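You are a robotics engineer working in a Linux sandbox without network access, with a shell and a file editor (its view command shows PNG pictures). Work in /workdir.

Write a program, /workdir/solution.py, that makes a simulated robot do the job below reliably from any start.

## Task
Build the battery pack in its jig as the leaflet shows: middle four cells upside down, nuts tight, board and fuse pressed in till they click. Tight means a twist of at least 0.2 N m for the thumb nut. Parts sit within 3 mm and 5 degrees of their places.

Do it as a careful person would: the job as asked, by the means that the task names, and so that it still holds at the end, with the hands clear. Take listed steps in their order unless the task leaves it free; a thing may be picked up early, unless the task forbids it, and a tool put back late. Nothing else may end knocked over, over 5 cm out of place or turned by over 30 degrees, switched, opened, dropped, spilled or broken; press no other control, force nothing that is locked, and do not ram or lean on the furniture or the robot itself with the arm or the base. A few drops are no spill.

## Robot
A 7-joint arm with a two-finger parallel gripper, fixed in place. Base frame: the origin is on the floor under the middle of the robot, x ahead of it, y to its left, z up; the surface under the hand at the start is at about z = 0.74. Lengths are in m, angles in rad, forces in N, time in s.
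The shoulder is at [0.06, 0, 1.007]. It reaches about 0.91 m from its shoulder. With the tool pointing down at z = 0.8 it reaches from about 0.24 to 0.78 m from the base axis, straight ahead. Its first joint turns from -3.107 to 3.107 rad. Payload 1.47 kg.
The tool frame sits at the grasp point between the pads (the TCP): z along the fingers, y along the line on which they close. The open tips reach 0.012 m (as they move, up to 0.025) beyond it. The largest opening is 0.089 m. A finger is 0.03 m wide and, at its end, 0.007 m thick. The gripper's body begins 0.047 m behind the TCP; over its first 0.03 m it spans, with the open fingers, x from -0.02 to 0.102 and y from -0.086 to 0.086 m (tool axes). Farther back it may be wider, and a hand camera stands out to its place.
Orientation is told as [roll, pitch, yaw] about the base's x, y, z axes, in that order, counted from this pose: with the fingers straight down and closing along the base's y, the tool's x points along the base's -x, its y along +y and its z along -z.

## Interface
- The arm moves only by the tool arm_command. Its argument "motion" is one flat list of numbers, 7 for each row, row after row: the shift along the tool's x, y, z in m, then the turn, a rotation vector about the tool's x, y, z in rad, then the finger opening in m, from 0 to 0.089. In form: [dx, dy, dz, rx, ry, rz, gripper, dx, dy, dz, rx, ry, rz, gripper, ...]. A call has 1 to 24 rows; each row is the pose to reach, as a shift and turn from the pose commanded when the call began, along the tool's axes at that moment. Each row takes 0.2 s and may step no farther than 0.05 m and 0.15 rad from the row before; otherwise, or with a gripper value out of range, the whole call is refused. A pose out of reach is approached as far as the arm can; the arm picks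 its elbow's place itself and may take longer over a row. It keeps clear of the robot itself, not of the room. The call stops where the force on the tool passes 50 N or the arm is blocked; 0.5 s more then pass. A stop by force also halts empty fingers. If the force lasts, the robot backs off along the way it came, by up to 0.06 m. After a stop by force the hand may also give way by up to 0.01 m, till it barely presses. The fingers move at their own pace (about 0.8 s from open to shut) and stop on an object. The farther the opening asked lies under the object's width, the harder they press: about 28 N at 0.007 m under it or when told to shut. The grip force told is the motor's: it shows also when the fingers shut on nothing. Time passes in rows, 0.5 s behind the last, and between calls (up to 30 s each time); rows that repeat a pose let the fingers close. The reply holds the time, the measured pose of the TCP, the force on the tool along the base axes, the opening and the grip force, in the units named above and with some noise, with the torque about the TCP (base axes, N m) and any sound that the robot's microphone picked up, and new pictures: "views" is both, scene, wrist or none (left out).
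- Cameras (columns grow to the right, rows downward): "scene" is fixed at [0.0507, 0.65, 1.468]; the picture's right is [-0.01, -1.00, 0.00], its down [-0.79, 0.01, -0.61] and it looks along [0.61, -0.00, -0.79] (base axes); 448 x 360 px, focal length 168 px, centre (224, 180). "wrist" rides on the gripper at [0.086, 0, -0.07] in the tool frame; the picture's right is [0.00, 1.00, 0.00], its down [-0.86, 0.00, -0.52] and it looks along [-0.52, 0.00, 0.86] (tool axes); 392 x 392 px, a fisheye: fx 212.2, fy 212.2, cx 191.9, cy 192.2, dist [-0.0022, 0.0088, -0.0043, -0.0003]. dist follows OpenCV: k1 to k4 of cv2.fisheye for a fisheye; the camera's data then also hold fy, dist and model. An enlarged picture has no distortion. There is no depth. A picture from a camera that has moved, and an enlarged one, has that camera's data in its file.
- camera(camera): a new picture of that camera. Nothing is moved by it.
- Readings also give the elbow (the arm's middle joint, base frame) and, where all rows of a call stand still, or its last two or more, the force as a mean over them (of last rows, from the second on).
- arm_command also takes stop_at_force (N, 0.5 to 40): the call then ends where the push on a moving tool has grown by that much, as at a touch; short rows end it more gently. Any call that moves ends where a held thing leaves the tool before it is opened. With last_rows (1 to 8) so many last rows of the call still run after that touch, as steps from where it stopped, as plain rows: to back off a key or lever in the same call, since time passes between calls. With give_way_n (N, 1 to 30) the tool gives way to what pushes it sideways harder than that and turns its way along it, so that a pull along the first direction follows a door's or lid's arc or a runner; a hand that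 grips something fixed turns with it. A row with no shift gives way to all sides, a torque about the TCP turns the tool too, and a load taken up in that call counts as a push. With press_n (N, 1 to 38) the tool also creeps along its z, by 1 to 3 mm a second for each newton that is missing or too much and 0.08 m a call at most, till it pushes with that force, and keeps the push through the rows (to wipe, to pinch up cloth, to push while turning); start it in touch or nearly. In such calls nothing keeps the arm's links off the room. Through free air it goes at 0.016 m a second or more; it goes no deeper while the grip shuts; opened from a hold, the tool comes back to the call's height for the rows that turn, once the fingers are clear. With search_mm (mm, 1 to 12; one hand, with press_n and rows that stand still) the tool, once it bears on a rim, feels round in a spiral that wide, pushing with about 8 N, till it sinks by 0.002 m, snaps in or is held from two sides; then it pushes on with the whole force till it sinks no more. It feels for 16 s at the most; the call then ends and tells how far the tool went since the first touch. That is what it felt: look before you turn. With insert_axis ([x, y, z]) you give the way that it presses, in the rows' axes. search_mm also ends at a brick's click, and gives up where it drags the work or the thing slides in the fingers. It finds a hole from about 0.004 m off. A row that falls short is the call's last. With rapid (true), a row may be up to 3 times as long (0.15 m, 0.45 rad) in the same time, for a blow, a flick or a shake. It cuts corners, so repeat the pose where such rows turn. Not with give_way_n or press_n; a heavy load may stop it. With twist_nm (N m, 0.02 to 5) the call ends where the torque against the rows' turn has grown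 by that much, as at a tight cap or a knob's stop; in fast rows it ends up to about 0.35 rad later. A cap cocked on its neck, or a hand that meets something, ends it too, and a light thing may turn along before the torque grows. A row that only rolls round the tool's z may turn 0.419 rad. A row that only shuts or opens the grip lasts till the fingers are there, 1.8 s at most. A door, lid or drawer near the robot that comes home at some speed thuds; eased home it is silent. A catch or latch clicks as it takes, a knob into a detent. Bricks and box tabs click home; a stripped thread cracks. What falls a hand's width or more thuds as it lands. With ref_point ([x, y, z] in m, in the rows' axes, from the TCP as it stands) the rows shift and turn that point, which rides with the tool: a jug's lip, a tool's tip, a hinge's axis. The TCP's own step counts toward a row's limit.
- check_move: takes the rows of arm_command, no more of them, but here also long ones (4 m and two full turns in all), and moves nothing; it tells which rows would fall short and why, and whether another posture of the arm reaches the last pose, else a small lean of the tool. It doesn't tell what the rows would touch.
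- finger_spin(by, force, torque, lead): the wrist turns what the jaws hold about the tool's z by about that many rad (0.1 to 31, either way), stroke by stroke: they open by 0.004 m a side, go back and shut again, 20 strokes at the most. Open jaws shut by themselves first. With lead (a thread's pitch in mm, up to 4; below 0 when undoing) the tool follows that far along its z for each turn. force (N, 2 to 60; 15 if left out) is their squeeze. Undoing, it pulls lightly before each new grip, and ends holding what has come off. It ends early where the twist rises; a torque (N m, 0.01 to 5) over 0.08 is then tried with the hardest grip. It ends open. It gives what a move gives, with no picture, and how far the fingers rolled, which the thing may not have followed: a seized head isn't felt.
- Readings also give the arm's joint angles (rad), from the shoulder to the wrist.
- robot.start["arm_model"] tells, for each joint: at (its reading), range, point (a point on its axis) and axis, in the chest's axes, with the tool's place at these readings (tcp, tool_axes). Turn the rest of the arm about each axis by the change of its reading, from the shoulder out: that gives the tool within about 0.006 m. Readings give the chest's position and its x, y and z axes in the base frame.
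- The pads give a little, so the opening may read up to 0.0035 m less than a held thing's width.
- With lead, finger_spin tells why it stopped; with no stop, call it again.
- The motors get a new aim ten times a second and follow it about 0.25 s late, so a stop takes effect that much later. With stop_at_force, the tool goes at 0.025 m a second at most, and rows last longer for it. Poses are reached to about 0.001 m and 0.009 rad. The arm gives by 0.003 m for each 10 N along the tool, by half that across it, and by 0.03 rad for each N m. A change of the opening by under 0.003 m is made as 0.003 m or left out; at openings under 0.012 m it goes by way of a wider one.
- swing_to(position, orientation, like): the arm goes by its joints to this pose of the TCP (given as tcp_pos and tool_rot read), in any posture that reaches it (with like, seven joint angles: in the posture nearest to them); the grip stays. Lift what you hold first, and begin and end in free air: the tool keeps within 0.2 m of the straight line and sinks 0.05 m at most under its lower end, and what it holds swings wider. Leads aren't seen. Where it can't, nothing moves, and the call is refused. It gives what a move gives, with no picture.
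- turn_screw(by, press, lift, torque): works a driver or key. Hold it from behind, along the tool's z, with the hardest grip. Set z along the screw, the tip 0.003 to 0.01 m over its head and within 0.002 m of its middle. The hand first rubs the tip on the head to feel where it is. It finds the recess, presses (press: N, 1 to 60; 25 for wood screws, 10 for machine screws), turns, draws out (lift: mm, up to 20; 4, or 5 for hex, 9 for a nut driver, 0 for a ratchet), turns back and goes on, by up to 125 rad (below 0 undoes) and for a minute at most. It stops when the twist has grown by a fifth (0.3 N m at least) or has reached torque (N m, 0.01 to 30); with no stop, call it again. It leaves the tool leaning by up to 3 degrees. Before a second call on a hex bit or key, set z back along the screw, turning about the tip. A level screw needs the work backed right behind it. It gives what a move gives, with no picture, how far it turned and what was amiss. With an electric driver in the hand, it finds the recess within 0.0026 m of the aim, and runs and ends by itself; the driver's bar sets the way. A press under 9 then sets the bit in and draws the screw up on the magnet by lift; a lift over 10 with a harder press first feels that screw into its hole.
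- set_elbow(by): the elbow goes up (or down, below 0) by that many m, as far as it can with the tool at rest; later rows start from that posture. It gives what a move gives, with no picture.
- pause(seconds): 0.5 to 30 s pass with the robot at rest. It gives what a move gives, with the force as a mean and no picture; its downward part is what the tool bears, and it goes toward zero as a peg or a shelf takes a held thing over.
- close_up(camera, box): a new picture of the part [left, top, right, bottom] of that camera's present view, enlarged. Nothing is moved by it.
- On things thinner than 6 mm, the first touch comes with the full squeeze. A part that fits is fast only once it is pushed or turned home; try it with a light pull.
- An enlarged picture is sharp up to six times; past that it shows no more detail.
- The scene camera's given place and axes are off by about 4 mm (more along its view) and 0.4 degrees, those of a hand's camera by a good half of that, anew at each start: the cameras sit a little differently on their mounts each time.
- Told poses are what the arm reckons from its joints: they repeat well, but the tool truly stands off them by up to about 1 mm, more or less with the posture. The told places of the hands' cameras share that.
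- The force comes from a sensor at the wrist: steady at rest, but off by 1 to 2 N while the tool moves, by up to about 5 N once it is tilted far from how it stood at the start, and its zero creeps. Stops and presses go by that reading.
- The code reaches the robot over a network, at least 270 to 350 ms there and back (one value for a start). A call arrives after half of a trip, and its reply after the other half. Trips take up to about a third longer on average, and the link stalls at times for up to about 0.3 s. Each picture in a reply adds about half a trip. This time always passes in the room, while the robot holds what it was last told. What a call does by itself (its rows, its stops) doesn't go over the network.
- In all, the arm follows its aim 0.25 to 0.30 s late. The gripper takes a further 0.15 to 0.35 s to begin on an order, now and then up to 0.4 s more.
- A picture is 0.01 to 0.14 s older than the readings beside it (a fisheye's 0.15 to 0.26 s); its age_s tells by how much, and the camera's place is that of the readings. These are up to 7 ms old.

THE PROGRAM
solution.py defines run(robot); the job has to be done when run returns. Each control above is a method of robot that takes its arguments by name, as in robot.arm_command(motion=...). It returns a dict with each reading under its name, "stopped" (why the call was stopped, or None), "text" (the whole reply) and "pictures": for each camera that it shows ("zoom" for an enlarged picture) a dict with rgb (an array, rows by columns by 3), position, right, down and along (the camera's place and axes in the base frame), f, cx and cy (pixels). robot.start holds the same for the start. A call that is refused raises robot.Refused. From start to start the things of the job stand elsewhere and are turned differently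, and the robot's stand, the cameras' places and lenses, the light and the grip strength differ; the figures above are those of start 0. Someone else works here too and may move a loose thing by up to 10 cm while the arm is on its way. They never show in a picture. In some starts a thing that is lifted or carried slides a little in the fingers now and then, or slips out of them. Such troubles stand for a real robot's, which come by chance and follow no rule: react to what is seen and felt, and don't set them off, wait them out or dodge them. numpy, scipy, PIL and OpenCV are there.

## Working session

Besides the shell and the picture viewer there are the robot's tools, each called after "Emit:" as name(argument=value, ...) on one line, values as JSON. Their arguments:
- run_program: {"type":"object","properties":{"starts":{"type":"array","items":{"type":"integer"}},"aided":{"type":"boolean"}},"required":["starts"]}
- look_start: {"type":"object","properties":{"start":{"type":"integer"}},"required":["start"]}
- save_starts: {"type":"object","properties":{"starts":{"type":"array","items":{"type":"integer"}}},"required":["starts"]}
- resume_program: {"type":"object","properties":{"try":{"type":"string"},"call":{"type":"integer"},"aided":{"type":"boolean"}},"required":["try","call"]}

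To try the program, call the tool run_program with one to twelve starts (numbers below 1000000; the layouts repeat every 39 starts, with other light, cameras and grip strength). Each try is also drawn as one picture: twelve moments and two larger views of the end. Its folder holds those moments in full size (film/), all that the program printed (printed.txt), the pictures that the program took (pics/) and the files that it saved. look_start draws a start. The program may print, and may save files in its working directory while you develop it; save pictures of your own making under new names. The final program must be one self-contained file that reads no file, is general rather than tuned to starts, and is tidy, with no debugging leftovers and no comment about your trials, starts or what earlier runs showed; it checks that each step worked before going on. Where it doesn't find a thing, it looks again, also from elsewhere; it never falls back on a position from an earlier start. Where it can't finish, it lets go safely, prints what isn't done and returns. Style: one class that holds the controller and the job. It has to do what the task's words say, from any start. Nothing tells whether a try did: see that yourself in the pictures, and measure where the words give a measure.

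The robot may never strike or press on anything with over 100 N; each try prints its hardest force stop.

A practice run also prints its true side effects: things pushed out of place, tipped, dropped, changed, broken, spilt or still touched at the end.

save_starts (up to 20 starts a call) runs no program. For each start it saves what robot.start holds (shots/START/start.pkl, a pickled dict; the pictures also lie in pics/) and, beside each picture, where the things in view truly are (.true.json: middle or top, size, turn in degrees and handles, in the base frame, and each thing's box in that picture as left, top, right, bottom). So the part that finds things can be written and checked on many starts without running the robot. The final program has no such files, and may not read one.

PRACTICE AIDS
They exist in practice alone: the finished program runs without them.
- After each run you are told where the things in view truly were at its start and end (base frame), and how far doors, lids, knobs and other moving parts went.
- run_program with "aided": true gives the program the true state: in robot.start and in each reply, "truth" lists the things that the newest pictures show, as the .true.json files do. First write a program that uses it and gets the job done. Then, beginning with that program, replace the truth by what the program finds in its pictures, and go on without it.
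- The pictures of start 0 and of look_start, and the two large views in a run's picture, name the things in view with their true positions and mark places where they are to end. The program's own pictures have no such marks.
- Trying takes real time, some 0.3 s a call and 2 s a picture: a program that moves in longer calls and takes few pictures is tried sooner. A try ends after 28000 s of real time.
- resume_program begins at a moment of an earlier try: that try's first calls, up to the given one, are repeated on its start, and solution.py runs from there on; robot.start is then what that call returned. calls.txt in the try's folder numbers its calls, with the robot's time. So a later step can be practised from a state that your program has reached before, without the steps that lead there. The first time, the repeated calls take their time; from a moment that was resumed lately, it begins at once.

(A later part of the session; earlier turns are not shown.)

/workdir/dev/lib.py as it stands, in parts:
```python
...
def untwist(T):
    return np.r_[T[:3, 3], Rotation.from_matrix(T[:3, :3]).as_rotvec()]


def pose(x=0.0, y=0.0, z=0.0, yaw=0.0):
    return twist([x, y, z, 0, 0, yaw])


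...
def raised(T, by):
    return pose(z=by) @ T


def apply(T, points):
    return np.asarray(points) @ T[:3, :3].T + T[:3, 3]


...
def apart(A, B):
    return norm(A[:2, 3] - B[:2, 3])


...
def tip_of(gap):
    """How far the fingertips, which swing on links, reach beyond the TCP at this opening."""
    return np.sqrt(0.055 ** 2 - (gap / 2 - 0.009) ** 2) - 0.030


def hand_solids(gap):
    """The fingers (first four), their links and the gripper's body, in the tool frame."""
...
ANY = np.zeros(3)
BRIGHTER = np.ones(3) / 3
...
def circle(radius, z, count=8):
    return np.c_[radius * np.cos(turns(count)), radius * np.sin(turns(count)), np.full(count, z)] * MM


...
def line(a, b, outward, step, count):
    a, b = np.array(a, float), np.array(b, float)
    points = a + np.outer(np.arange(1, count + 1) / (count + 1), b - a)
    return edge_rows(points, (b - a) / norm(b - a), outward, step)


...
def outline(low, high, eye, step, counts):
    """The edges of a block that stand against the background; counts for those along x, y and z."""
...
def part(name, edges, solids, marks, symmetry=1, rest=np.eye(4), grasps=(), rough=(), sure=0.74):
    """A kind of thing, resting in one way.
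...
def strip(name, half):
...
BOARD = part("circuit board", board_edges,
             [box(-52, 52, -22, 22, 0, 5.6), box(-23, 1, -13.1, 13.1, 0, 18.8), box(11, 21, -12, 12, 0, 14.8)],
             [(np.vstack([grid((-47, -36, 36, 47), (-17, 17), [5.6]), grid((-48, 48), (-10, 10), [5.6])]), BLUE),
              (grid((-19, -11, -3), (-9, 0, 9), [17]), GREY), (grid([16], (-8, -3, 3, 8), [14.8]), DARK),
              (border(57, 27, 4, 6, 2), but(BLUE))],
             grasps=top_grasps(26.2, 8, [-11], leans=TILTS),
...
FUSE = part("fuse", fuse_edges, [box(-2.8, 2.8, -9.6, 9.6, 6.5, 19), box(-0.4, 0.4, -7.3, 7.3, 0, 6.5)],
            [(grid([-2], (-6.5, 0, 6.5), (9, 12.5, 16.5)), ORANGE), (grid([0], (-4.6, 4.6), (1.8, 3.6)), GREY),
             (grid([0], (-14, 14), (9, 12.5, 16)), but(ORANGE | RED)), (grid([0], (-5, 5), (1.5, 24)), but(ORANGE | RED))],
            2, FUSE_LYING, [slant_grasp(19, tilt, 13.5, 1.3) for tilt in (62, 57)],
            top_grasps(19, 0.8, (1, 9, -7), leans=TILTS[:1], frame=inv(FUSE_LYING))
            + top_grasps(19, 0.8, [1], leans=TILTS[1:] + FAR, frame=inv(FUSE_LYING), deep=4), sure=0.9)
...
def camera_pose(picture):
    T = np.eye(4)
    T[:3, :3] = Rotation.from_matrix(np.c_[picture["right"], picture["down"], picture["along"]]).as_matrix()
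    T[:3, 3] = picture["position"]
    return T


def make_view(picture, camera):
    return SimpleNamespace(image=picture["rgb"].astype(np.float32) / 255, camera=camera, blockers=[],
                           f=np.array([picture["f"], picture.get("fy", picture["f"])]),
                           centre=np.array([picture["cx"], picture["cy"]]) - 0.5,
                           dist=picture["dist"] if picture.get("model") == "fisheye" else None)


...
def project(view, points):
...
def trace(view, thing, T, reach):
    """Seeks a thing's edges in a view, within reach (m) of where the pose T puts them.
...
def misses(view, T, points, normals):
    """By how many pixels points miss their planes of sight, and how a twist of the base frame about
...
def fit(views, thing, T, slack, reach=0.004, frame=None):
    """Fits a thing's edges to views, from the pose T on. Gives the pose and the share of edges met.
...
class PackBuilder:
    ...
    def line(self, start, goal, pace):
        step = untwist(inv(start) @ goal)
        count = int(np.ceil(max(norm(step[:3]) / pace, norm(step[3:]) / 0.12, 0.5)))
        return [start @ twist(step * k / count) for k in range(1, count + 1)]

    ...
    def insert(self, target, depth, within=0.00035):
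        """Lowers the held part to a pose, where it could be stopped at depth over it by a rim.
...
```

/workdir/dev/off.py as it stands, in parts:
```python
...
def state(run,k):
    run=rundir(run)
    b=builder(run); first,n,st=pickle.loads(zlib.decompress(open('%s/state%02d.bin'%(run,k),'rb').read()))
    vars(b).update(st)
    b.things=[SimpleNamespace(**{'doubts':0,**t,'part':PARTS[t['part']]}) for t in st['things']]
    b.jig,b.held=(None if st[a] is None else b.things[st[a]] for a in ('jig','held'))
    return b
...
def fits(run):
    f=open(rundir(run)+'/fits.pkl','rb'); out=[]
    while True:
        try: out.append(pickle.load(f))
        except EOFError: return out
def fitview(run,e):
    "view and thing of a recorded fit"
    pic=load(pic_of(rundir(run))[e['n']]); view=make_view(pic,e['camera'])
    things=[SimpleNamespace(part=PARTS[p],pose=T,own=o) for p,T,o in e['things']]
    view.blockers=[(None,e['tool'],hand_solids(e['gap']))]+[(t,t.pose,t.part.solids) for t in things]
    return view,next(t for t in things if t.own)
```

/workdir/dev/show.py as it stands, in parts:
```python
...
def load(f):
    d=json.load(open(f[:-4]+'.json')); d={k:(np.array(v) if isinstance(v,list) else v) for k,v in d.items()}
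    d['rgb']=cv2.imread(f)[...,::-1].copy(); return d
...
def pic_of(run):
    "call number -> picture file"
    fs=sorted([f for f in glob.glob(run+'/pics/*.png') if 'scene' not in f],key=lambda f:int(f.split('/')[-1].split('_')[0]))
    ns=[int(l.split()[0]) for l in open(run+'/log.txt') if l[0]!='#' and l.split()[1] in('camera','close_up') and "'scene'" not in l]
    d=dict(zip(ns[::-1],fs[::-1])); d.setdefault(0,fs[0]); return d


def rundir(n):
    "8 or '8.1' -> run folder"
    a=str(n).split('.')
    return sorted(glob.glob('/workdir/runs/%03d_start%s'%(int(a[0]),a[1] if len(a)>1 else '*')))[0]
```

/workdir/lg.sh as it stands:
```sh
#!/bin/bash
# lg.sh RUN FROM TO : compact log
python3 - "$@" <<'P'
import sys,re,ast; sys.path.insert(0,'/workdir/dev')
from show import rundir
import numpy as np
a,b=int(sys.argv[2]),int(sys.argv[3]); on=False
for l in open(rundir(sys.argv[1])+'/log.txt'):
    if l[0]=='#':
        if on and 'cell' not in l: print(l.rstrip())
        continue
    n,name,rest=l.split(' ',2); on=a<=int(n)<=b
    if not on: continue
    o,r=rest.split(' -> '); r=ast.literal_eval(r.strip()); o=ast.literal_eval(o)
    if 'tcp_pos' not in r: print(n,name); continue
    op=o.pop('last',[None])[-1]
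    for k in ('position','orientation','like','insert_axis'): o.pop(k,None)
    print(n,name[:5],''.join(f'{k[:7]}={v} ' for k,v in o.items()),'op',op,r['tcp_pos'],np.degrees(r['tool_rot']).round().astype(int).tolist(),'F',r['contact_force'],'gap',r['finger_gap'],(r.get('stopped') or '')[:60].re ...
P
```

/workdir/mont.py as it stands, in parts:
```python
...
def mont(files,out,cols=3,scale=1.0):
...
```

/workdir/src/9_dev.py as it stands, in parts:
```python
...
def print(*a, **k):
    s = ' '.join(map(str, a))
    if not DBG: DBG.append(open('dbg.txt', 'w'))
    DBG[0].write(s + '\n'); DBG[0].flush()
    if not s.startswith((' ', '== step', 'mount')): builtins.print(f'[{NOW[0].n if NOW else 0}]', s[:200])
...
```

View /workdir/pics/a.png

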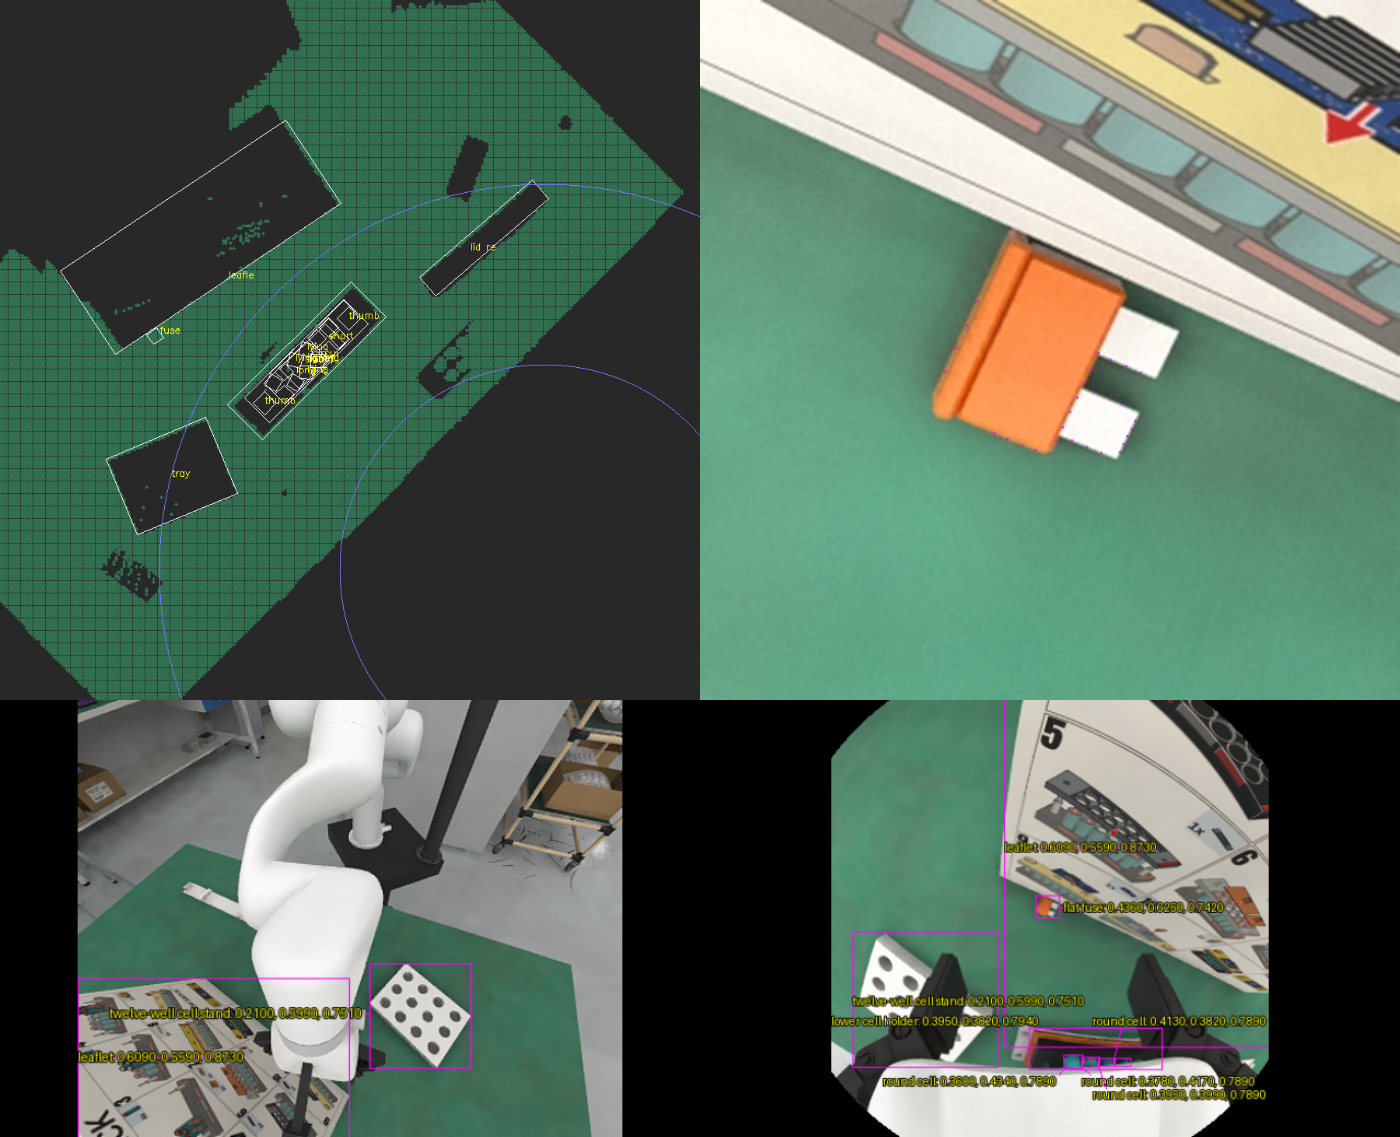

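```bash
cd /workdir; python3 - <<'P'
import sys,ast,glob,re; sys.path.insert(0,'dev')
import numpy as np
for d in sorted(glob.glob('runs/0[12]*')):
    try: L=[l for l in open(d+'/log.txt')]
    except: continue
    prev=None; tg=None; ng=0; out=[]; lastsl=-9
    for i,l in enumerate(L):
        if l[0]=='#': continue
        n,name,rest=l.split(' ',2)
        try: o,r=rest.split(' -> '); r=ast.literal_eval(r.strip())
        except: continue
        if 'tcp_pos' not in r: continue
        if r['gripper_force']>15 and (prev is None or prev['gripper_force']<15): tg=r['t']; ng+=1; w=r['finger_gap']; p0=r['tcp_pos']
        if 'left the tool' in str(r.get('stopped')) or (prev and prev['gripper_force']>15 and prev['finger_gap']-r['finger_gap']>0.005 and name!='finger_spin'):
            v=np.linalg.norm(np.subtract(r['tcp_pos'],prev['tcp_pos']))/(r['t']-prev['t'])
            new=next((x.strip() for x in L[i:i+60] if x.startswith('# new') and 'tumbled' not in x),'')
            out.append(f"   [{n}] {name} grip#{ng} w {w*1000:.0f} dt {r['t']-tg:.1f} at {np.round(r['tcp_pos'],2).tolist()} v {v:.2f} {r.get('heard','')} {new}")
        prev=r
    if out: print(d,'grips',ng); print('\n'.join(out))
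P
sed -n '/step 21/,$p' runs/018_start6/dbg.txt | cut -c1-220 | head -30
```

```text
runs/018_start1 grips 10
   [69] arm_command grip#3 w 21 dt 1.5 at [0.29, 0.47, 0.85] v 0.02  # new cell 1.00 [0.288 0.467 0.744] -0
runs/018_start12 grips 29
   [416] arm_command grip#19 w 2 dt 3.6 at [0.47, 0.5, 0.91] v 0.06 thud # new short copper strip 1.00 [0.47  0.496 0.74 ] 5
runs/018_start13 grips 18
   [66] arm_command grip#3 w 21 dt 1.7 at [0.23, 0.58, 0.85] v 0.01  # new cell 1.00 [0.23  0.582 0.744] -0
runs/018_start3 grips 27
   [131] arm_command grip#6 w 21 dt 1.5 at [0.43, 0.23, 0.79] v 0.02  # new lying cell 1.00 [0.424 0.231 0.75 ] 150
   [274] arm_command grip#14 w 21 dt 3.3 at [0.18, 0.58, 0.96] v 0.06  # new cell 1.00 [0.18  0.577 0.744] -0
runs/018_start8 grips 26
   [86] arm_command grip#4 w 21 dt 1.7 at [0.26, 0.6, 0.85] v 0.01  # new cell 1.00 [0.256 0.595 0.744] -0
   [369] arm_command grip#19 w 2 dt 3.5 at [0.05, 0.66, 0.91] v 0.06 thud # new long copper strip 0.92 [0.051 0.665 0.74 ] 52
   [570] swing_to grip#26 w 19 dt 6.1 at [0.46, 0.32, 0.94] v 0.19  # new fuse 1.00 [0.44  0.62  0.742] 120
runs/019_start12 grips 3
   [92] swing_to grip#3 w 19 dt 5.7 at [0.21, 0.57, 0.92] v 0.06 thud 
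runs/020_start12 grips 1
   [37] arm_command grip#1 w 44 dt 1.9 at [0.77, 0.28, 0.8] v 0.01  
== step 21 fuse call 574 t 1401.2 cpu 59
   tumbled 585 [[-0.803, -0.596, -0.006, 0.455], [-0.596, 0.802, 0.049, 0.098], [-0.025, 0.042, -0.999, 0.746]] 0.0002750623373789412
  [598] hold tumbled fuse share 0.00 change [-0.  0. -0.] [0. 0. 0.] at [0.4806 0.0806 0.8091]
   tumbled 617 [[-0.803, -0.596, -0.006, 0.485], [-0.596, 0.802, 0.049, 0.084], [-0.025, 0.042, -0.999, 0.747]] 0.00029045349836247323
  [630] hold tumbled fuse share 0.00 change [ 0.  0. -0.] [-0.  0. -0.] at [0.421  0.18   0.8094]
   tumbled 649 [[-0.803, -0.596, -0.006, 0.424], [-0.596, 0.802, 0.049, 0.182], [-0.025, 0.042, -0.999, 0.747]] 0.00025882965269640183
  [662] hold tumbled fuse share 0.00 change [0. 0. 0.] [0. 0. 0.] at [0.4204 0.1802 0.8091]
   tumbled 681 [[0.994, -0.092, -0.05, 0.425], [0.092, 0.996, -0.001, 0.181], [0.05, -0.003, 0.999, 0.746]] 0.0002636584097584782
  [694] hold tumbled fuse share 0.00 change [ 0.  0. -0.] [-0.  0.  0.] at [0.4207 0.1797 0.8092]
   tumbled 713 [[0.994, -0.092, -0.05, 0.427], [0.092, 0.996, -0.001, 0.181], [0.05, -0.003, 0.999, 0.747]] 0.0002489297572862692
  [726] hold tumbled fuse share 0.00 change [-0.  0.  0.] [-0. -0.  0.] at [0.4207 0.1792 0.8092]
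fuse: no fuse is to be seen
   tumbled 785 [[-0.993, 0.12, -0.014, 0.425], [-0.12, -0.991, 0.053, 0.181], [-0.007, 0.054, 0.999, 0.746]] 0.000338301810627819
  [798] hold tumbled fuse share 0.00 change [ 0.  0. -0.] [-0.  0. -0.] at [0.2808 0.32   0.8092]
   tumbled 817 [[0.994, -0.092, -0.05, 0.284], [0.092, 0.996, -0.001, 0.321], [0.05, -0.003, 0.999, 0.746]] 0.0002759389843812426
fuse: a pose is out of reach
  [827] hold tumbled fuse share 0.00 change [ 0. -0.  0.] [-0.  0.  0.] at [0.2804 0.3198 0.8849]
fuse: a pose is out of reach
  [828] hold tumbled fuse share 0.00 change [-0.  0.  0.] [-0.  0.  0.] at [0.2804 0.32   0.8849]
fuse: a pose is out of reach
  [829] hold tumbled fuse share 0.00 change [-0.  0. -0.] [0. 0. 0.] at [0.2804 0.32   0.8849]
fuse: a pose is out of reach
  [830] hold tumbled fuse share 0.00 change [ 0. -0. -0.] [ 0.  0. -0.] at [0.2804 0.32   0.8849]
== end call 835 t 1859.4 cpu 84
   cells 0
```

```bash
cd /workdir; for s in $(ls shots | sort -n); do python3 - $s <<'P'
import json,sys,glob
s=sys.argv[1]
for f in sorted(glob.glob(f'shots/{s}/pics/*.true.json')):
    d=json.load(open(f)); d=d['things'] if isinstance(d,dict) else d
    x=[t for t in d if 'fuse' in t['name']]
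    if x: print(s,{k:v for k,v in x[0].items() if k in('centre','tilt','size')}); break
P
done; grep -n 'fuse' runs/018_start6/log.txt | head -20 | cut -c1-120; ./lg.sh 18.6 574 606 | cut -c1-150
```

```text
15 {'centre': [0.737, 0.132, 0.749], 'size': [0.104, 0.044, 0.019], 'tilt': 0}
17:# new tumbled fuse 1.00 [0.404 0.394 0.749] -1
18:# new tumbled fuse 1.00 [0.424 0.38  0.749] -2
19:# new tumbled fuse 1.00 [0.457 0.638 0.749] 4
23:# gone tumbled fuse 1.00 [0.404 0.394 0.749] -1
24:# new tumbled fuse 1.00 [0.457 0.34  0.749] -0
25:# new tumbled fuse 1.00 [0.535 0.582 0.749] 4
26:# new tumbled fuse 1.00 [0.538 0.531 0.749] -5
27:# new tumbled fuse 1.00 [0.459 0.308 0.749] 27
28:# new tumbled fuse 1.00 [0.414 0.415 0.749] 119
29:# new tumbled fuse 1.00 [0.476 0.322 0.749] 112
36:# gone tumbled fuse 1.00 [0.424 0.38  0.749] -2
37:# gone tumbled fuse 1.00 [0.446 0.641 0.749] 38
38:# gone tumbled fuse 1.00 [0.457 0.34  0.749] -0
39:# gone tumbled fuse 1.00 [0.535 0.582 0.749] 4
40:# gone tumbled fuse 1.00 [0.538 0.531 0.749] -5
41:# gone tumbled fuse 1.00 [0.459 0.308 0.749] 27
42:# gone tumbled fuse 1.00 [0.414 0.415 0.749] 119
43:# gone tumbled fuse 1.00 [0.476 0.322 0.749] 112
62:# new fuse 1.00 [ 0.612 -0.059  0.751] 60
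426:# new tumbled fuse 1.00 [0.455 0.099 0.749] 1
574 close_up
575 swing  op None [0.4471, 0.1085, 0.9004] [0, 15, 135] F [0.6, -0.8, -0.3] gap 0.0499  
576 arm_c rows=2  op 0.089 [0.4465, 0.107, 0.8413] [0, 15, 135] F [0.7, -0.8, -0.3] gap 0.0889  
577 close_up
578 arm_c rows=2  op 0.089 [0.4463, 0.107, 0.8907] [0, 15, 135] F [0.6, -0.8, -0.5] gap 0.0889  
579 swing  op None [0.4463, 0.1088, 0.8867] [0, 0, -45] F [0.6, -0.4, -0.5] gap 0.0889  
580 arm_c rows=2  op 0.089 [0.446, 0.1082, 0.8412] [0, 0, -45] F [0.6, -0.5, -0.2] gap 0.0889  
581 close_up
582 arm_c rows=2  op 0.089 [0.4457, 0.1083, 0.8866] [0, 0, -45] F [0.6, -0.6, -0.5] gap 0.0889  
583 swing  op None [0.4645, 0.1082, 0.887] [0, 0, -135] F [0.5, -0.5, -0.2] gap 0.0889  
584 arm_c rows=2  op 0.089 [0.4638, 0.1082, 0.8405] [0, 0, -135] F [0.7, -0.5, -0.4] gap 0.0889  
585 close_up
586 arm_c rows=2  op 0.089 [0.4642, 0.1087, 0.8875] [0, 0, -135] F [0.6, -0.7, -0.5] gap 0.0889  
587 swing  op None [0.4549, 0.098, 0.8875] [0, 0, -53] F [0.7, -0.4, -0.3] gap 0.0889  
588 arm_c rows=3  op 0.089 [0.4556, 0.0979, 0.8268] [0, 0, -53] F [0.4, -0.7, -0.3] gap 0.0889  
589 arm_c rows=5  op 0.018 [0.4558, 0.098, 0.7974] [0, 0, -53] F [0.9, -0.5, -0.1] gap 0.0177  
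590 arm_c stop_at=6 rows=11  op 0.018 [0.4552, 0.0982, 0.7673] [0, 0, -53] F [0.6, -0.5, -0.1] gap 0.0177  
591 arm_c rows=1  op 0.0 [0.4552, 0.0981, 0.7673] [0, 0, -53] F [0.6, -0.4, -0.2] gap 0.0044  
592 arm_c rows=4  op 0.0 [0.4547, 0.0979, 0.7917] [0, 0, -53] F [0.5, -0.4, -0.3] gap 0.0044  
593 arm_c rows=4  op 0.0 [0.4546, 0.0983, 0.9019] [0, 0, -53] F [0.5, -0.9, -0.5] gap 0.0044  
594 arm_c rows=1  op 0.0 [0.4553, 0.0978, 0.9128] [0, 0, -53] F [0.5, -0.4, -0.2] gap 0.0044  
595 swing  op None [0.4705, 0.0726, 0.9047] [34, 0, -53] F [0.3, -0.6, -0.3] gap 0.0044  
596 arm_c rows=3  op 0.0 [0.4708, 0.0734, 0.833] [34, 0, -54] F [0.4, -0.5, -0.1] gap 0.0044  
597 camera
598 close_up
599 arm_c rows=1  op 0.0 [0.4711, 0.0728, 0.8027] [34, 0, -54] F [1.0, -0.7, -0.3] gap 0.0044  
600 arm_c stop_at=3 rows=17  op 0.0 [0.4712, 0.0727, 0.7704] [34, 0, -54] F [0.4, -0.6, 0.1] gap 0.0044  
601 arm_c rows=1  op 0.015 [0.4711, 0.0726, 0.7704] [34, 0, -54] F [0.4, -0.7, 0.1] gap 0.0148  
602 arm_c rows=2  op 0.015 [0.463, 0.0676, 0.7832] [34, 0, -54] F [0.4, -0.5, -0.1] gap 0.0148  
603 arm_c rows=1  op 0.05 [0.4632, 0.0675, 0.7831] [34, 0, -54] F [0.4, -0.5, -0.2] gap 0.0499  
604 arm_c rows=2  op 0.05 [0.463, 0.067, 0.8429] [34, 0, -54] F [0.3, -0.5, 0.0] gap 0.0499  
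605 camera
# new tumbled fuse 1.00 [0.482 0.085 0.749] -1
# new tumbled fuse 1.00 [0.488 0.079 0.749] 60
606 arm_c rows=3  op 0.089 [0.4628, 0.067, 0.9116] [34, 0, -54] F [0.4, -0.7, 0.3] gap 0.0889  
```

```bash
cd /workdir; cat > dev/t.py <<'P'
from off import *
ims=[];lab=[]
for run in ['18.2','18.3','18.7','18.9','18.10','18.12']:
    es=[e for e in fits(run) if e['part']=='fuse' and e['tag']=='hold' and e['T'][2,2]>0.9 and e['T'][2,3]>0.84]
    e=es[-1] if run!='18.12' else es[0]
    im=cv2.imread(glob.glob(rundir(run)+'/d%04d_hold*'%e['n'])[0])[...,::-1]
    ims.append(im[:500]); lab.append(f"{run} {e['n']}")
    print(run,[x['n'] for x in es], (inv(e['T'])@e['camera'])[:3,3])
mont(ims,'/workdir/pics/a.png',3,0.62,lab)
P
cd dev; python3 t.py
```

```text
18.2 [711] [-0.134 -0.002  0.04 ]
18.3 [587] [-0.131  0.001  0.05 ]
18.7 [560] [-0.136 -0.     0.051]
18.9 [530] [-0.139  0.002  0.041]
18.10 [607] [-0.129 -0.002  0.051]
18.12 [616, 618] [-0.129  0.001  0.038]
```

View /workdir/pics/a.png

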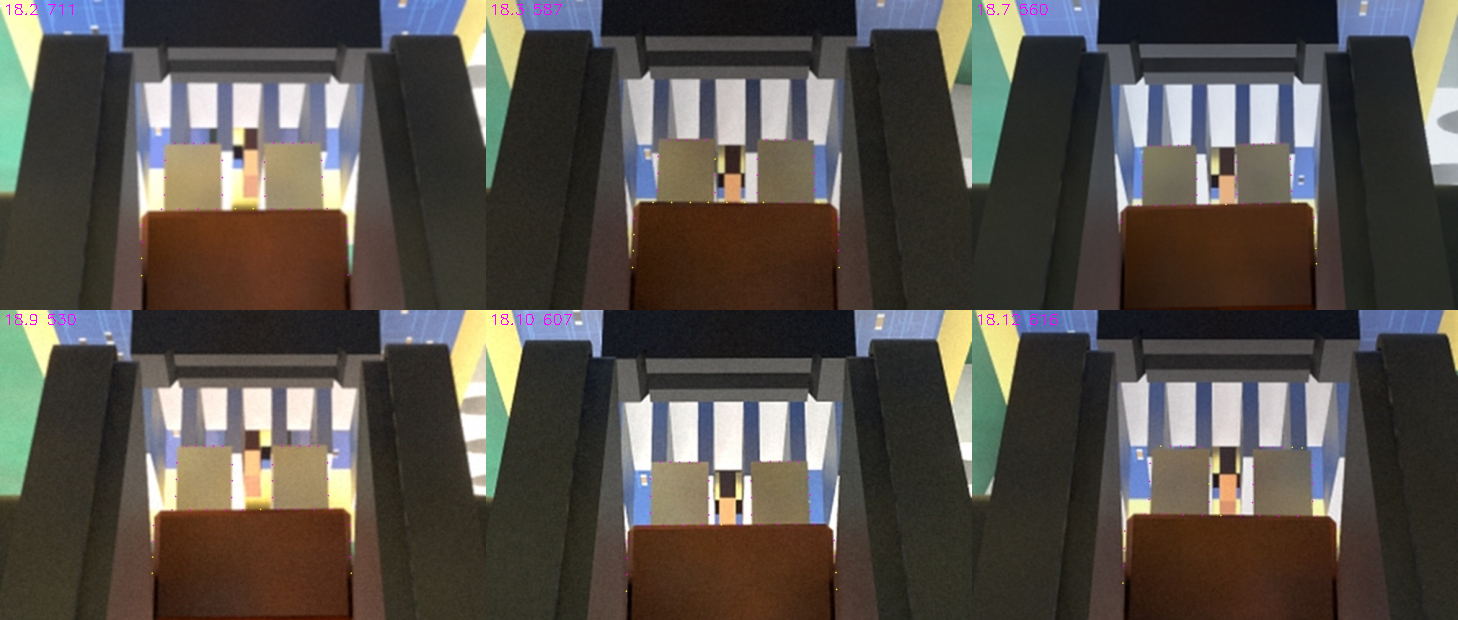

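```bash
cd /workdir; cat > dev/t.py <<'P'
from off import *
ims=[];lab=[]
def g(im): return (255*(im/255.)**0.6).astype(np.uint8)
for run,n,box in [('20.2',79,(90,0,300,120)),('20.9',85,(90,0,300,120)),('19.2',50,None),('19.2',54,None),('19.9',50,None),('19.9',54,None)]:
    P=pic_of(rundir(run)); n=min(P,key=lambda k:abs(k-n)); im=load(P[n])['rgb']
    if box: im=im[box[1]:box[3],box[0]:box[2]]
    else: im=im[84:308]
    ims.append(cv2.resize(g(im),(735,420),interpolation=cv2.INTER_CUBIC)); lab.append(f'{run} {n}')
mont(ims,'/workdir/pics/a.png',2,1,lab)
P
cd dev; python3 t.py; grep socket ../runs/019_start*/dbg.txt
```

```text
../runs/019_start0/dbg.txt:socket picture 50
../runs/019_start0/dbg.txt:socket picture 54
../runs/019_start12/dbg.txt:socket picture 51
../runs/019_start12/dbg.txt:socket picture 55
../runs/019_start2/dbg.txt:socket picture 50
../runs/019_start2/dbg.txt:socket picture 54
../runs/019_start9/dbg.txt:socket picture 52
```

View /workdir/pics/a.png

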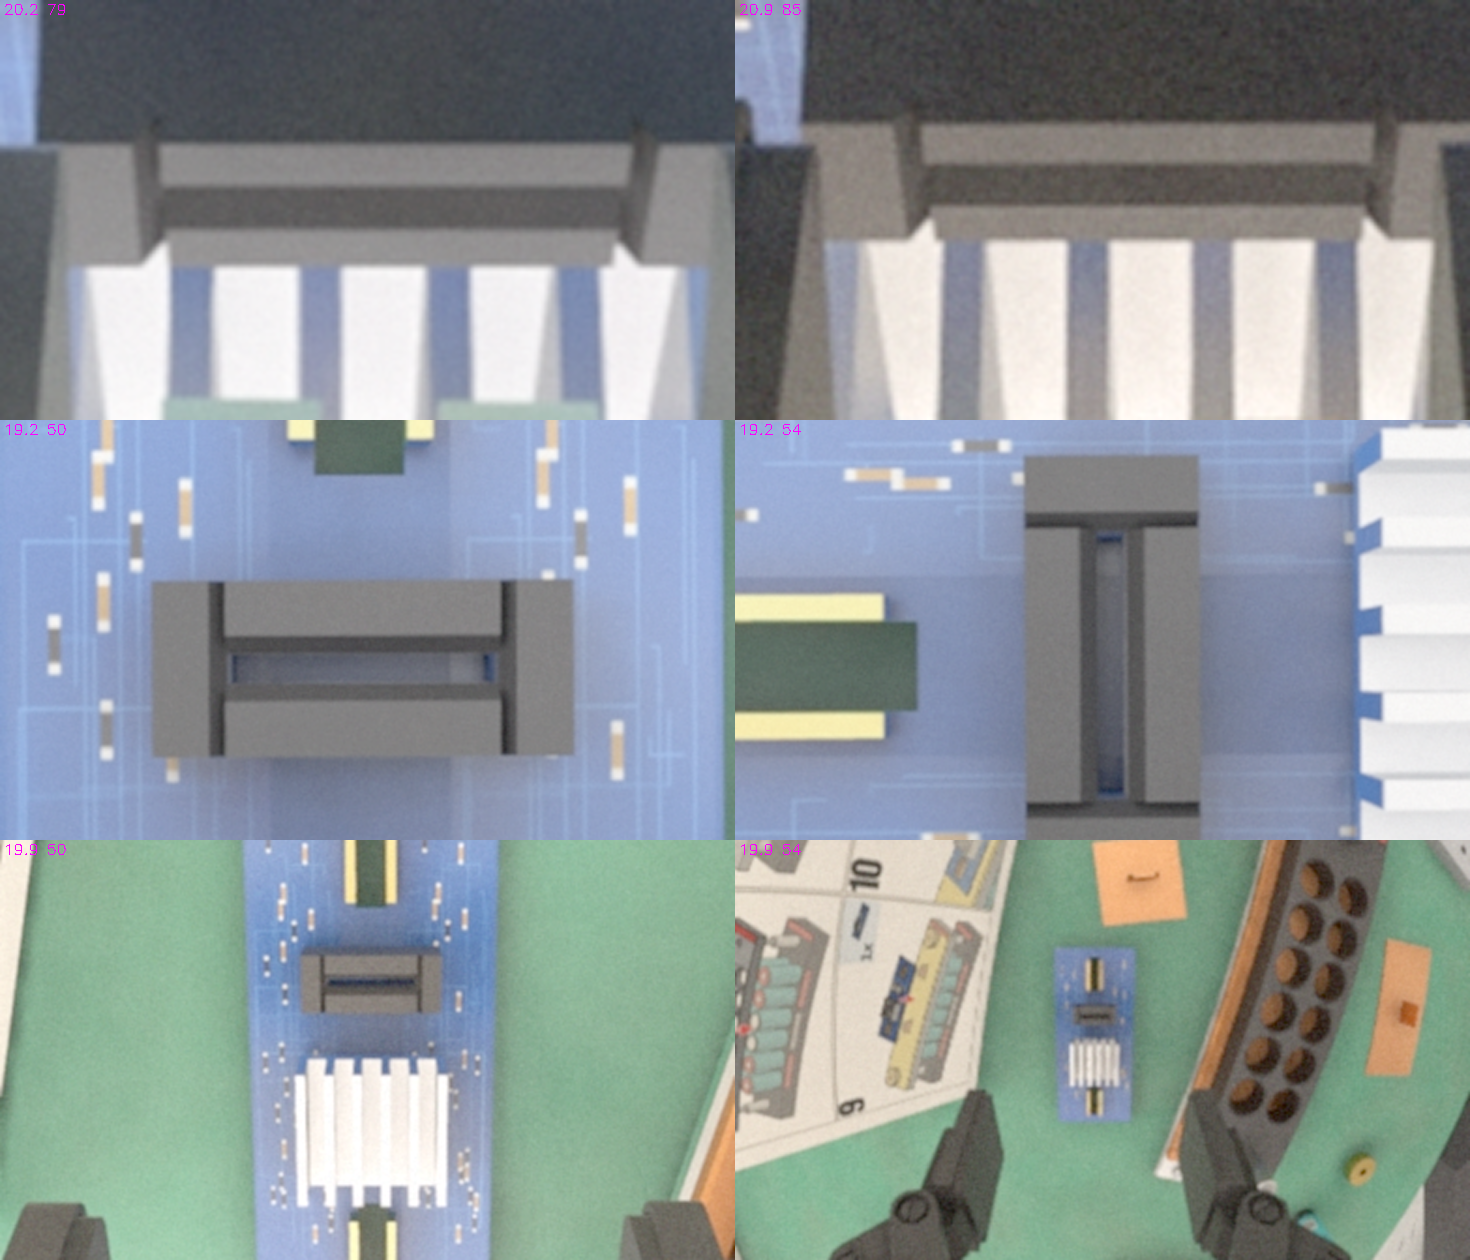

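```bash
cd /workdir; cat > dev/t.py <<'P'
from off import *
import ast
def socket_edges(eye):
    rows=[outline((-5,-12,-2.7),(5,12,6.5),eye,ANY,(0,0,6)),
          line((-5,-7.5,6.5),(-5,7.5,6.5),(-1,0,0),-BRIGHTER,10), line((5,-7.5,6.5),(5,7.5,6.5),(1,0,0),BRIGHTER,6)]
    for k in (-1,1):
        rows+=[line((1.8*k,-7.5,6.5),(1.8*k,7.5,6.5),(k,0,0),-BRIGHTER,6), line((-5,8.8*k,6.5),(5,8.8*k,6.5),(0,k,0),-BRIGHTER,4)]
    return rows
SOCKET=part('socket',socket_edges,[box(-5,5,-12,12,-2.7,6.5)],[])
def logs(run):
    D={}
    for l in open(rundir(run)+'/log.txt'):
        if l[0]=='#': continue
        n,name,rest=l.split(' ',2); o,r=rest.split(' -> '); D[int(n)]=ast.literal_eval(r.strip())
    return D
def hview(run,e):
    d=rundir(run)
    if glob.glob(d+'/pics/*.png'): return fitview(run,e)
    im=cv2.imread(glob.glob(d+'/d%04d_hold*'%e['n'])[0])[...,::-1]; im=cv2.resize(im,(392,392),interpolation=cv2.INTER_AREA)
    return None,None
ims=[]
for run in ['20.2','20.9','19.2','19.9','19.0']:
    F=fits(run)
    for e in [e for e in F if e['part']=='fuse' and e['tag']=='hold' and e['T'][2,2]>0.9]:
        view,fuse=fitview(run,e); fuse.pose=e['T']
        board=[T for p,T,o in e['things'] if p=='circuit board'][0]
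        seat=board@pose(0.016,0,0.0083)
        if apart(seat,e['T'])>0.01: continue
        view.blockers=[x for x in view.blockers if not x[0] or x[0].part is not BOARD]
        S=SimpleNamespace(part=SOCKET,pose=seat)
        T,sh=max((fit([view],S,raised(seat,dz),[0.002,0.002,0.002,0.003,0.003,0.005],0.001) for dz in (-0.001,0,0.001)),key=lambda r:r[1])
        pinch=e['tool']@pose(z=tip_of(e['gap'])-0.006)
        Tf,sf=fit([view],fuse,e['T'],[0.003,0.001,0.003,0.003,0.02,0.004],0.001,pinch)
        print(run,e['n'],'f',view.f[0].round(),'socket',(apply(inv(seat),T[:3,3])*1000).round(2),round(sh,2),'fuse old',(apply(inv(seat),e['T'][:3,3])*1000).round(2),'new',(apply(inv(seat),Tf[:3,3])*1000).round(2),round(sf,2),'rel',(apply(inv(T),Tf[:3,3])*1000).round(2), 'eye',(apply(inv(T),view.camera[:3,3])*1000).round(0))
        im=cv2.resize((view.image*255).astype(np.uint8),None,fx=2,fy=2,interpolation=cv2.INTER_CUBIC)
        for th,TT in ((S,T),(fuse,Tf)):
            local,normals,found=trace(view,th,TT,0.0005); miss=misses(view,TT,local,normals)[0]
            for (u,v),ok in zip(project(view,apply(TT,local)),found&(np.abs(miss)<0.6+view.f[0]/1000)): cv2.circle(im,(int(u*2+1),int(v*2+1)),1,(255,0,255) if ok else (255,255,0),-1)
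        ims.append(im[:600,100:680])
mont(ims[:6],'/workdir/pics/a.png',3,0.9)
P
cd dev; python3 t.py; grep -E '^  P|^x|search' ../runs/019_start9/dbg.txt ../runs/019_start0/dbg.txt -h | cut -c1-130
```

```text
20.2 79 f 1194.0 socket [ 0.12 -0.01  0.47] 0.92 fuse old [ 0.41  0.58 14.26] new [ 1.15  0.58 14.56] 0.91 rel [ 1.03  0.6  14.09] eye [132.   3.  66.]
20.2 81 f 1174.0 socket [-0.02  0.07  0.8 ] 0.92 fuse old [ 0.58  0.69 14.47] new [ 1.42  0.68 14.78] 0.93 rel [ 1.43  0.61 13.98] eye [132.   3.  66.]
20.2 240 f 1174.0 socket [-0.42  0.25 -0.09] 0.3 fuse old [-3.31  1.03 17.13] new [-4.26  1.02 16.86] 0.7 rel [-3.84  0.77 16.95] eye [133.   3.  66.]
20.9 85 f 1187.0 socket [-0.01  0.07  0.56] 0.98 fuse old [-1.18  0.61 15.78] new [-0.33  0.6  16.12] 0.89 rel [-0.32  0.53 15.56] eye [136.  -1.  68.]
20.9 87 f 1185.0 socket [-0.43  0.13  0.34] 0.95 fuse old [-0.18  0.73 14.82] new [ 0.53  0.74 15.05] 0.83 rel [ 0.96  0.61 14.71] eye [137.  -1.  67.]
20.9 252 f 1185.0 socket [-0.02  0.01  0.97] 0.28 fuse old [-2.09  0.6  16.69] new [-2.19  0.6  16.65] 0.7 rel [-2.17  0.59 15.69] eye [137.  -1.  67.]
19.2 89 f 1196.0 socket [0.43 0.01 0.79] 0.6 fuse old [-0.33 -0.59 14.92] new [-0.89 -0.58 15.16] 0.87 rel [-1.32 -0.59 14.37] eye [-132.   -3.   66.]
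19.2 93 f 1174.0 socket [0.2  0.09 1.13] 0.58 fuse old [-0.28 -0.08 14.36] new [-0.77 -0.09 14.53] 0.87 rel [-0.97 -0.18 13.4 ] eye [-131.   -3.   65.]
19.2 168 f 1174.0 socket [-0.41  0.23 -1.51] 0.62 fuse old [ 2.99 -0.68 17.63] new [ 2.51 -0.69 17.79] 0.89 rel [ 2.92 -0.92 19.3 ] eye [-127.   -3.   71.]
19.2 228 f 1174.0 socket [ 0.06  0.33 -0.7 ] 0.35 fuse old [-0.48 -1.01 13.38] new [-0.9  -1.01 13.52] 0.91 rel [-0.96 -1.34 14.22] eye [-132.   -4.   65.]
19.2 235 f 1174.0 socket [ 0.14  0.77 -0.39] 0.27 fuse old [ 0.13 -0.34 11.22] new [-0.17 -0.34 11.31] 0.93 rel [-0.31 -1.11 11.7 ] eye [-131.   -3.   63.]
19.9 86 f 1185.0 socket [-0.35 -0.23  0.1 ] 0.92 fuse old [-0.32 -0.21 15.93] new [-0.14 -0.24 15.99] 0.74 rel [ 0.21 -0.   15.89] eye [136.  -1.  66.]
19.9 88 f 1183.0 socket [-0.05 -0.19  0.04] 0.92 fuse old [-0.66  0.34 14.39] new [-0.56  0.33 14.42] 0.78 rel [-0.51  0.52 14.38] eye [135.  -2.  64.]
19.9 158 f 1183.0 socket [-0.26 -0.24  1.39] 0.79 fuse old [-0.02  1.81 13.29] new [-0.12  1.81 13.26] 0.85 rel [ 0.14  2.06 11.88] eye [138.  -1.  61.]
19.9 214 f 1181.0 socket [-0.23 -0.25  0.96] 0.38 fuse old [-4.53  0.82 15.47] new [-4.71  0.82 15.41] 0.8 rel [-4.49  1.07 14.45] eye [136.  -2.  62.]
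  P -3.0 0 from [-3.0, 0.2] touch [-3.0, 0.7, 6.6] push [-2.8, -0.1, 6.6] [0.6, -0.2, 4.2] False 95
  P -2.25 0 from [-2.5, 0.3] touch [-2.2, 0.5, 6.8] push [-2.2, 0.5, 6.8] [-0.2, -1.1, 4.3] False 102
  P -1.5 0 from [-1.4, 0.5] touch [-1.1, 0.4, 6.6] push [-1.1, -0.2, 6.5] [-0.5, -1.1, 4.1] False 109
  P -0.75 0 from [-0.6, 0.1] touch [-0.2, 0.7, 6.6] push [-0.2, 0.7, 6.6] [0.5, -1.3, 4.3] False 116
  P 0.0 0 from [0.2, 0.3] touch [0.5, 0.8, 6.5] push [0.1, 0.6, 5.7] [0.8, -0.6, 4.0] False 124
  P 0.75 0 from [1.2, 0.1] touch [1.5, 0.1, 6.6] push [1.2, 0.6, 6.5] [0.8, -1.4, 4.5] False 132
  P 1.5 0 from [1.9, 0.2] touch [1.9, 0.4, 6.7] push [1.2, 0.6, 6.6] [0.6, -0.4, 4.3] False 142
  P 2.25 0 from [2.2, -0.1] touch [2.6, 0.2, 6.2] push [2.0, 0.3, 6.1] [0.9, -0.4, 4.3] False 150
  P 3.0 0 from [2.9, 0.1] touch [2.9, 0.8, 6.3] push [2.9, 0.6, 6.3] [0.1, 0.5, 3.7] False 157
  P 0.0 -3.0 from [-0.2, -2.7] touch [-0.3, -2.3, 6.2] push [-0.8, -2.2, 5.7] [0.6, -0.4, 3.7] False 163
  P 0.0 -2.0 from [-0.6, -2.1] touch [-0.6, -1.7, 6.2] push [-0.4, -2.1, 5.6] [-0.3, 0.1, 3.7] False 175
  P 0.0 -1.0 from [-0.2, -0.8] touch [-0.2, -0.6, 5.9] push [0.2, -0.4, 4.8] [0.7, -1.8, 5.7] False 185
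  P 0.0 0.0 from [0.2, -0.3] touch [0.2, -0.0, 5.3] push [0.2, -0.0, 4.5] [0.3, 1.1, 3.7] False 190
  P 0.0 1.0 from [-0.2, 0.8] touch [0.4, 1.5, 5.5] push [0.5, 1.5, 5.4] [0.6, -2.0, 5.7] False 201
  P 0.0 2.0 from [0.1, 1.7] touch [0.4, 2.3, 5.8] push [-0.1, 2.5, 5.7] [0.6, -0.8, 4.0] False 207
  P 0.0 3.0 from [0.2, 2.9] touch [0.7, 3.5, 5.8] push [0.8, 3.5, 5.7] [0.8, -1.2, 4.3] False 212
x [6.6 6.8 6.5 6.6 5.7 6.5 6.6 6.1 6.3] y [5.7 5.6 4.8 4.5 5.4 5.7 5.7]
search [-3.9  0.1  1.1] False
```

View /workdir/pics/a.png

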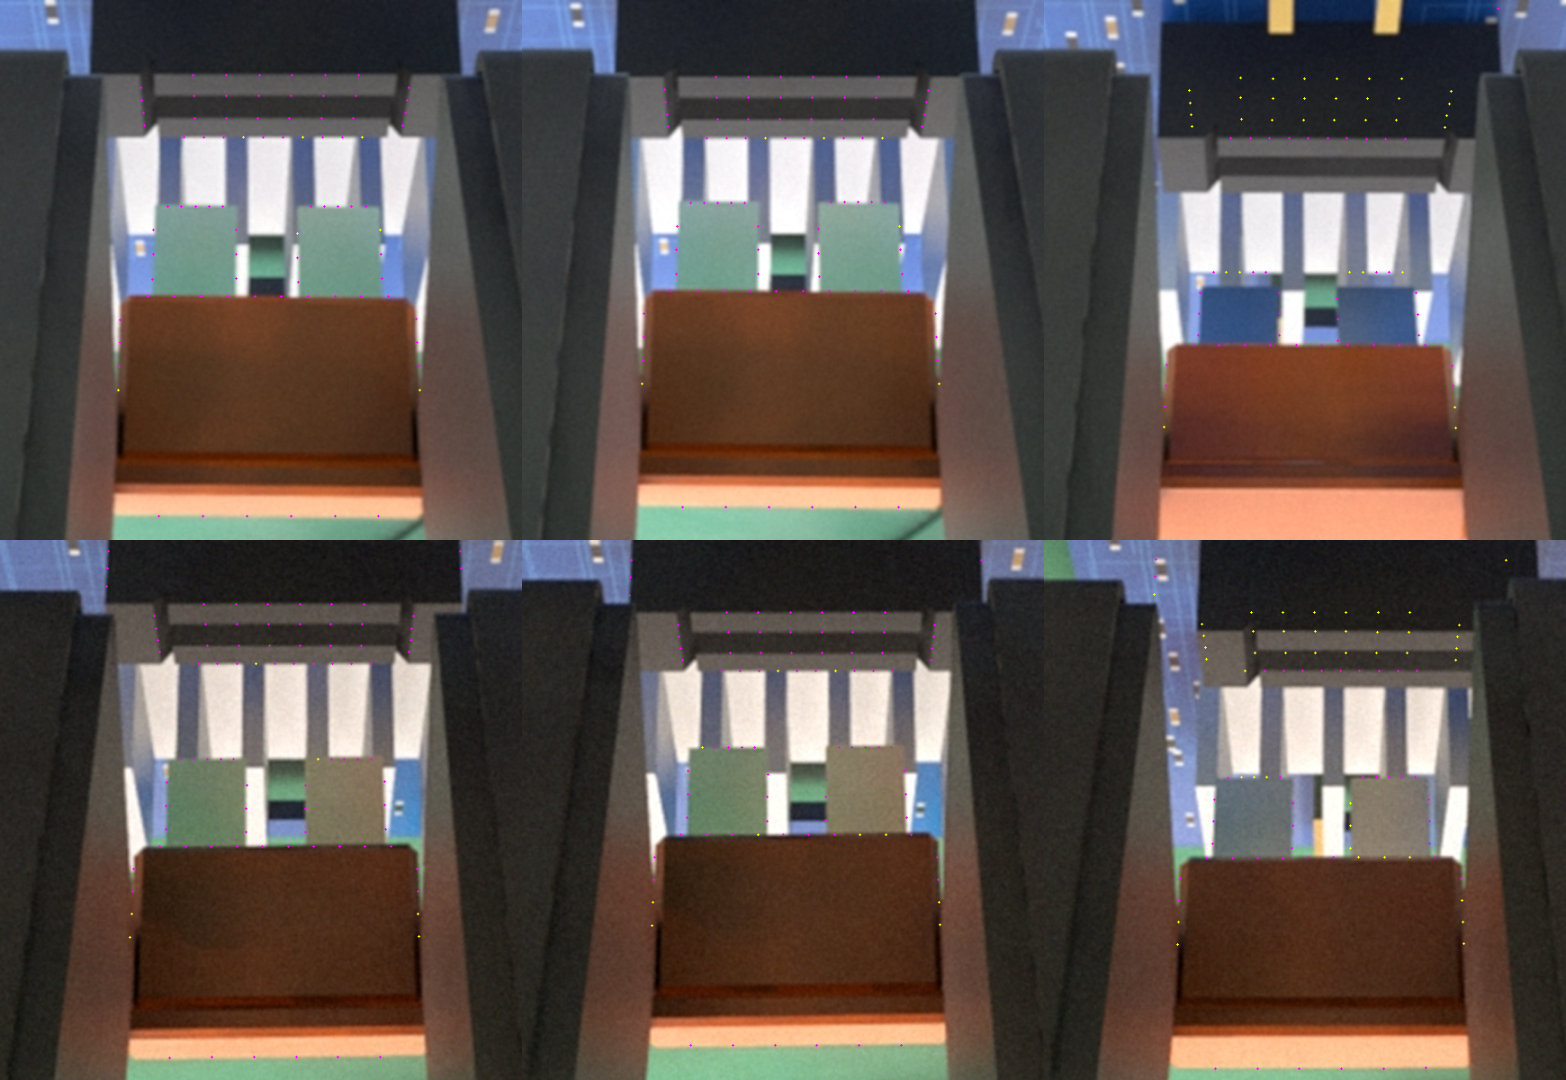

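```bash
cd /workdir; python3 - <<'P'
s=open('dev/t.py').read()
i=s.index('ims=[]')
open('dev/sock.py','w').write(s[:i])
P
cat > dev/t.py <<'P'
from sock import *
for run,n0,ns in [('20.2',81,[81,91,99,110,121,128]),('20.9',87,[87,92,103,114,121,132]),('19.9',88,[88,95,102,109,116,124,132,142])]:
    b=state(run,1); e=[e for e in fits(run) if e['n']==n0][0]
    board=[T for p,T,o in e['things'] if p=='circuit board'][0]; seat=board@pose(0.016,0,0.0083)
    rel=inv(e['tool'])@e['T']; P=pic_of(rundir(run)); S=SimpleNamespace(part=SOCKET,pose=seat); last=seat
    for n in ns:
        pic=load(P[n]); tool=camera_pose(pic)@inv(b.mount); view=make_view(pic,camera_pose(pic)@b.mount_error)
        fuse=SimpleNamespace(part=FUSE,pose=tool@rel)
        view.blockers=[(None,tool,hand_solids(0.0192)),(fuse,fuse.pose,FUSE.solids)]
        T,sh=max((fit([view],S,raised(last,dz),[0.002,0.002,0.002,0.003,0.003,0.005],0.001) for dz in (-0.001,0,0.001)),key=lambda r:r[1]); last=T
        pinch=tool@pose(z=tip_of(0.0192)-0.006)
        Tf,sf=fit([view],fuse,fuse.pose,[0.003,0.001,0.003,0.003,0.03,0.004],0.001,pinch)
        f=lambda A,B:(apply(inv(A),B[:3,3])*1000).round(2)
        print(run,n,'socket',f(seat,T),round(sh,2),'told',f(seat,fuse.pose),'seen',f(seat,Tf),round(sf,2),'pitch',np.degrees(untwist(inv(fuse.pose)@Tf)[4]).round(1),'rel',f(T,Tf))
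P
cd dev; python3 t.py
```

```text
20.2 81 socket [-0.02  0.07  0.8 ] 0.92 told [ 0.58  0.69 14.47] seen [ 1.41  0.68 14.77] 0.93 pitch 0.1 rel [ 1.43  0.61 13.98]
20.2 91 socket [-0.34 -0.09  1.14] 0.8 told [-1.31  0.87  6.73] seen [-0.92  0.86  6.83] 0.85 pitch -0.2 rel [-0.58  0.95  5.69]
20.2 99 socket [-1.43 -0.64  0.91] 0.64 told [-0.27  0.8   7.42] seen [1.1  0.81 7.68] 0.96 pitch 0.7 rel [2.53 1.45 6.77]
20.2 110 socket [-2.1  -0.66  0.81] 0.76 told [1.03 0.93 7.48] seen [2.01 0.91 7.86] 0.93 pitch 0.4 rel [4.1  1.58 7.05]
20.2 121 socket [-1.6  -0.25  0.75] 0.87 told [1.7  0.62 7.17] seen [2.06 0.63 7.63] 0.85 pitch -0.2 rel [3.65 0.89 6.87]
20.2 128 socket [-1.66 -0.02  0.73] 0.87 told [2.06 0.44 7.  ] seen [1.19 0.47 7.41] 0.87 pitch -0.8 rel [2.85 0.5  6.68]
20.9 87 socket [-0.43  0.13  0.34] 0.95 told [-0.18  0.73 14.82] seen [ 0.53  0.74 15.05] 0.83 pitch 0.3 rel [ 0.96  0.61 14.7 ]
20.9 92 socket [-0.55  0.07  0.38] 0.9 told [-2.26  1.03  6.89] seen [-1.27  1.01  7.19] 0.83 pitch 0.4 rel [-0.72  0.93  6.81]
20.9 103 socket [-1.4   0.15 -0.1 ] 0.69 told [-1.75  1.4   5.64] seen [-2.13  1.4   5.61] 0.67 pitch -0.2 rel [-0.73  1.25  5.71]
20.9 114 socket [-1.77 -0.17  0.14] 0.54 told [-0.83  1.18  6.66] seen [0.58 1.16 6.93] 0.76 pitch 0.5 rel [2.35 1.33 6.78]
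20.9 121 socket [-1.87  0.04  0.27] 0.65 told [0.28 1.5  6.54] seen [0.8  1.38 6.97] 0.8 pitch 0.2 rel [2.67 1.34 6.7 ]
20.9 132 socket [-1.97 -0.61  0.34] 0.78 told [0.63 0.86 6.59] seen [1.46 0.74 7.15] 0.76 pitch 0.3 rel [3.43 1.36 6.8 ]
19.9 88 socket [-0.05 -0.19  0.04] 0.92 told [-0.66  0.34 14.39] seen [-0.56  0.33 14.42] 0.78 pitch -0.0 rel [-0.51  0.52 14.38]Traceback (most recent call last):
  File "/workdir/dev/t.py", line 7, in <module>
    pic=load(P[n]); tool=camera_pose(pic)@inv(b.mount); view=make_view(pic,camera_pose(pic)@b.mount_error)
             ~^^^
KeyError: 95
```

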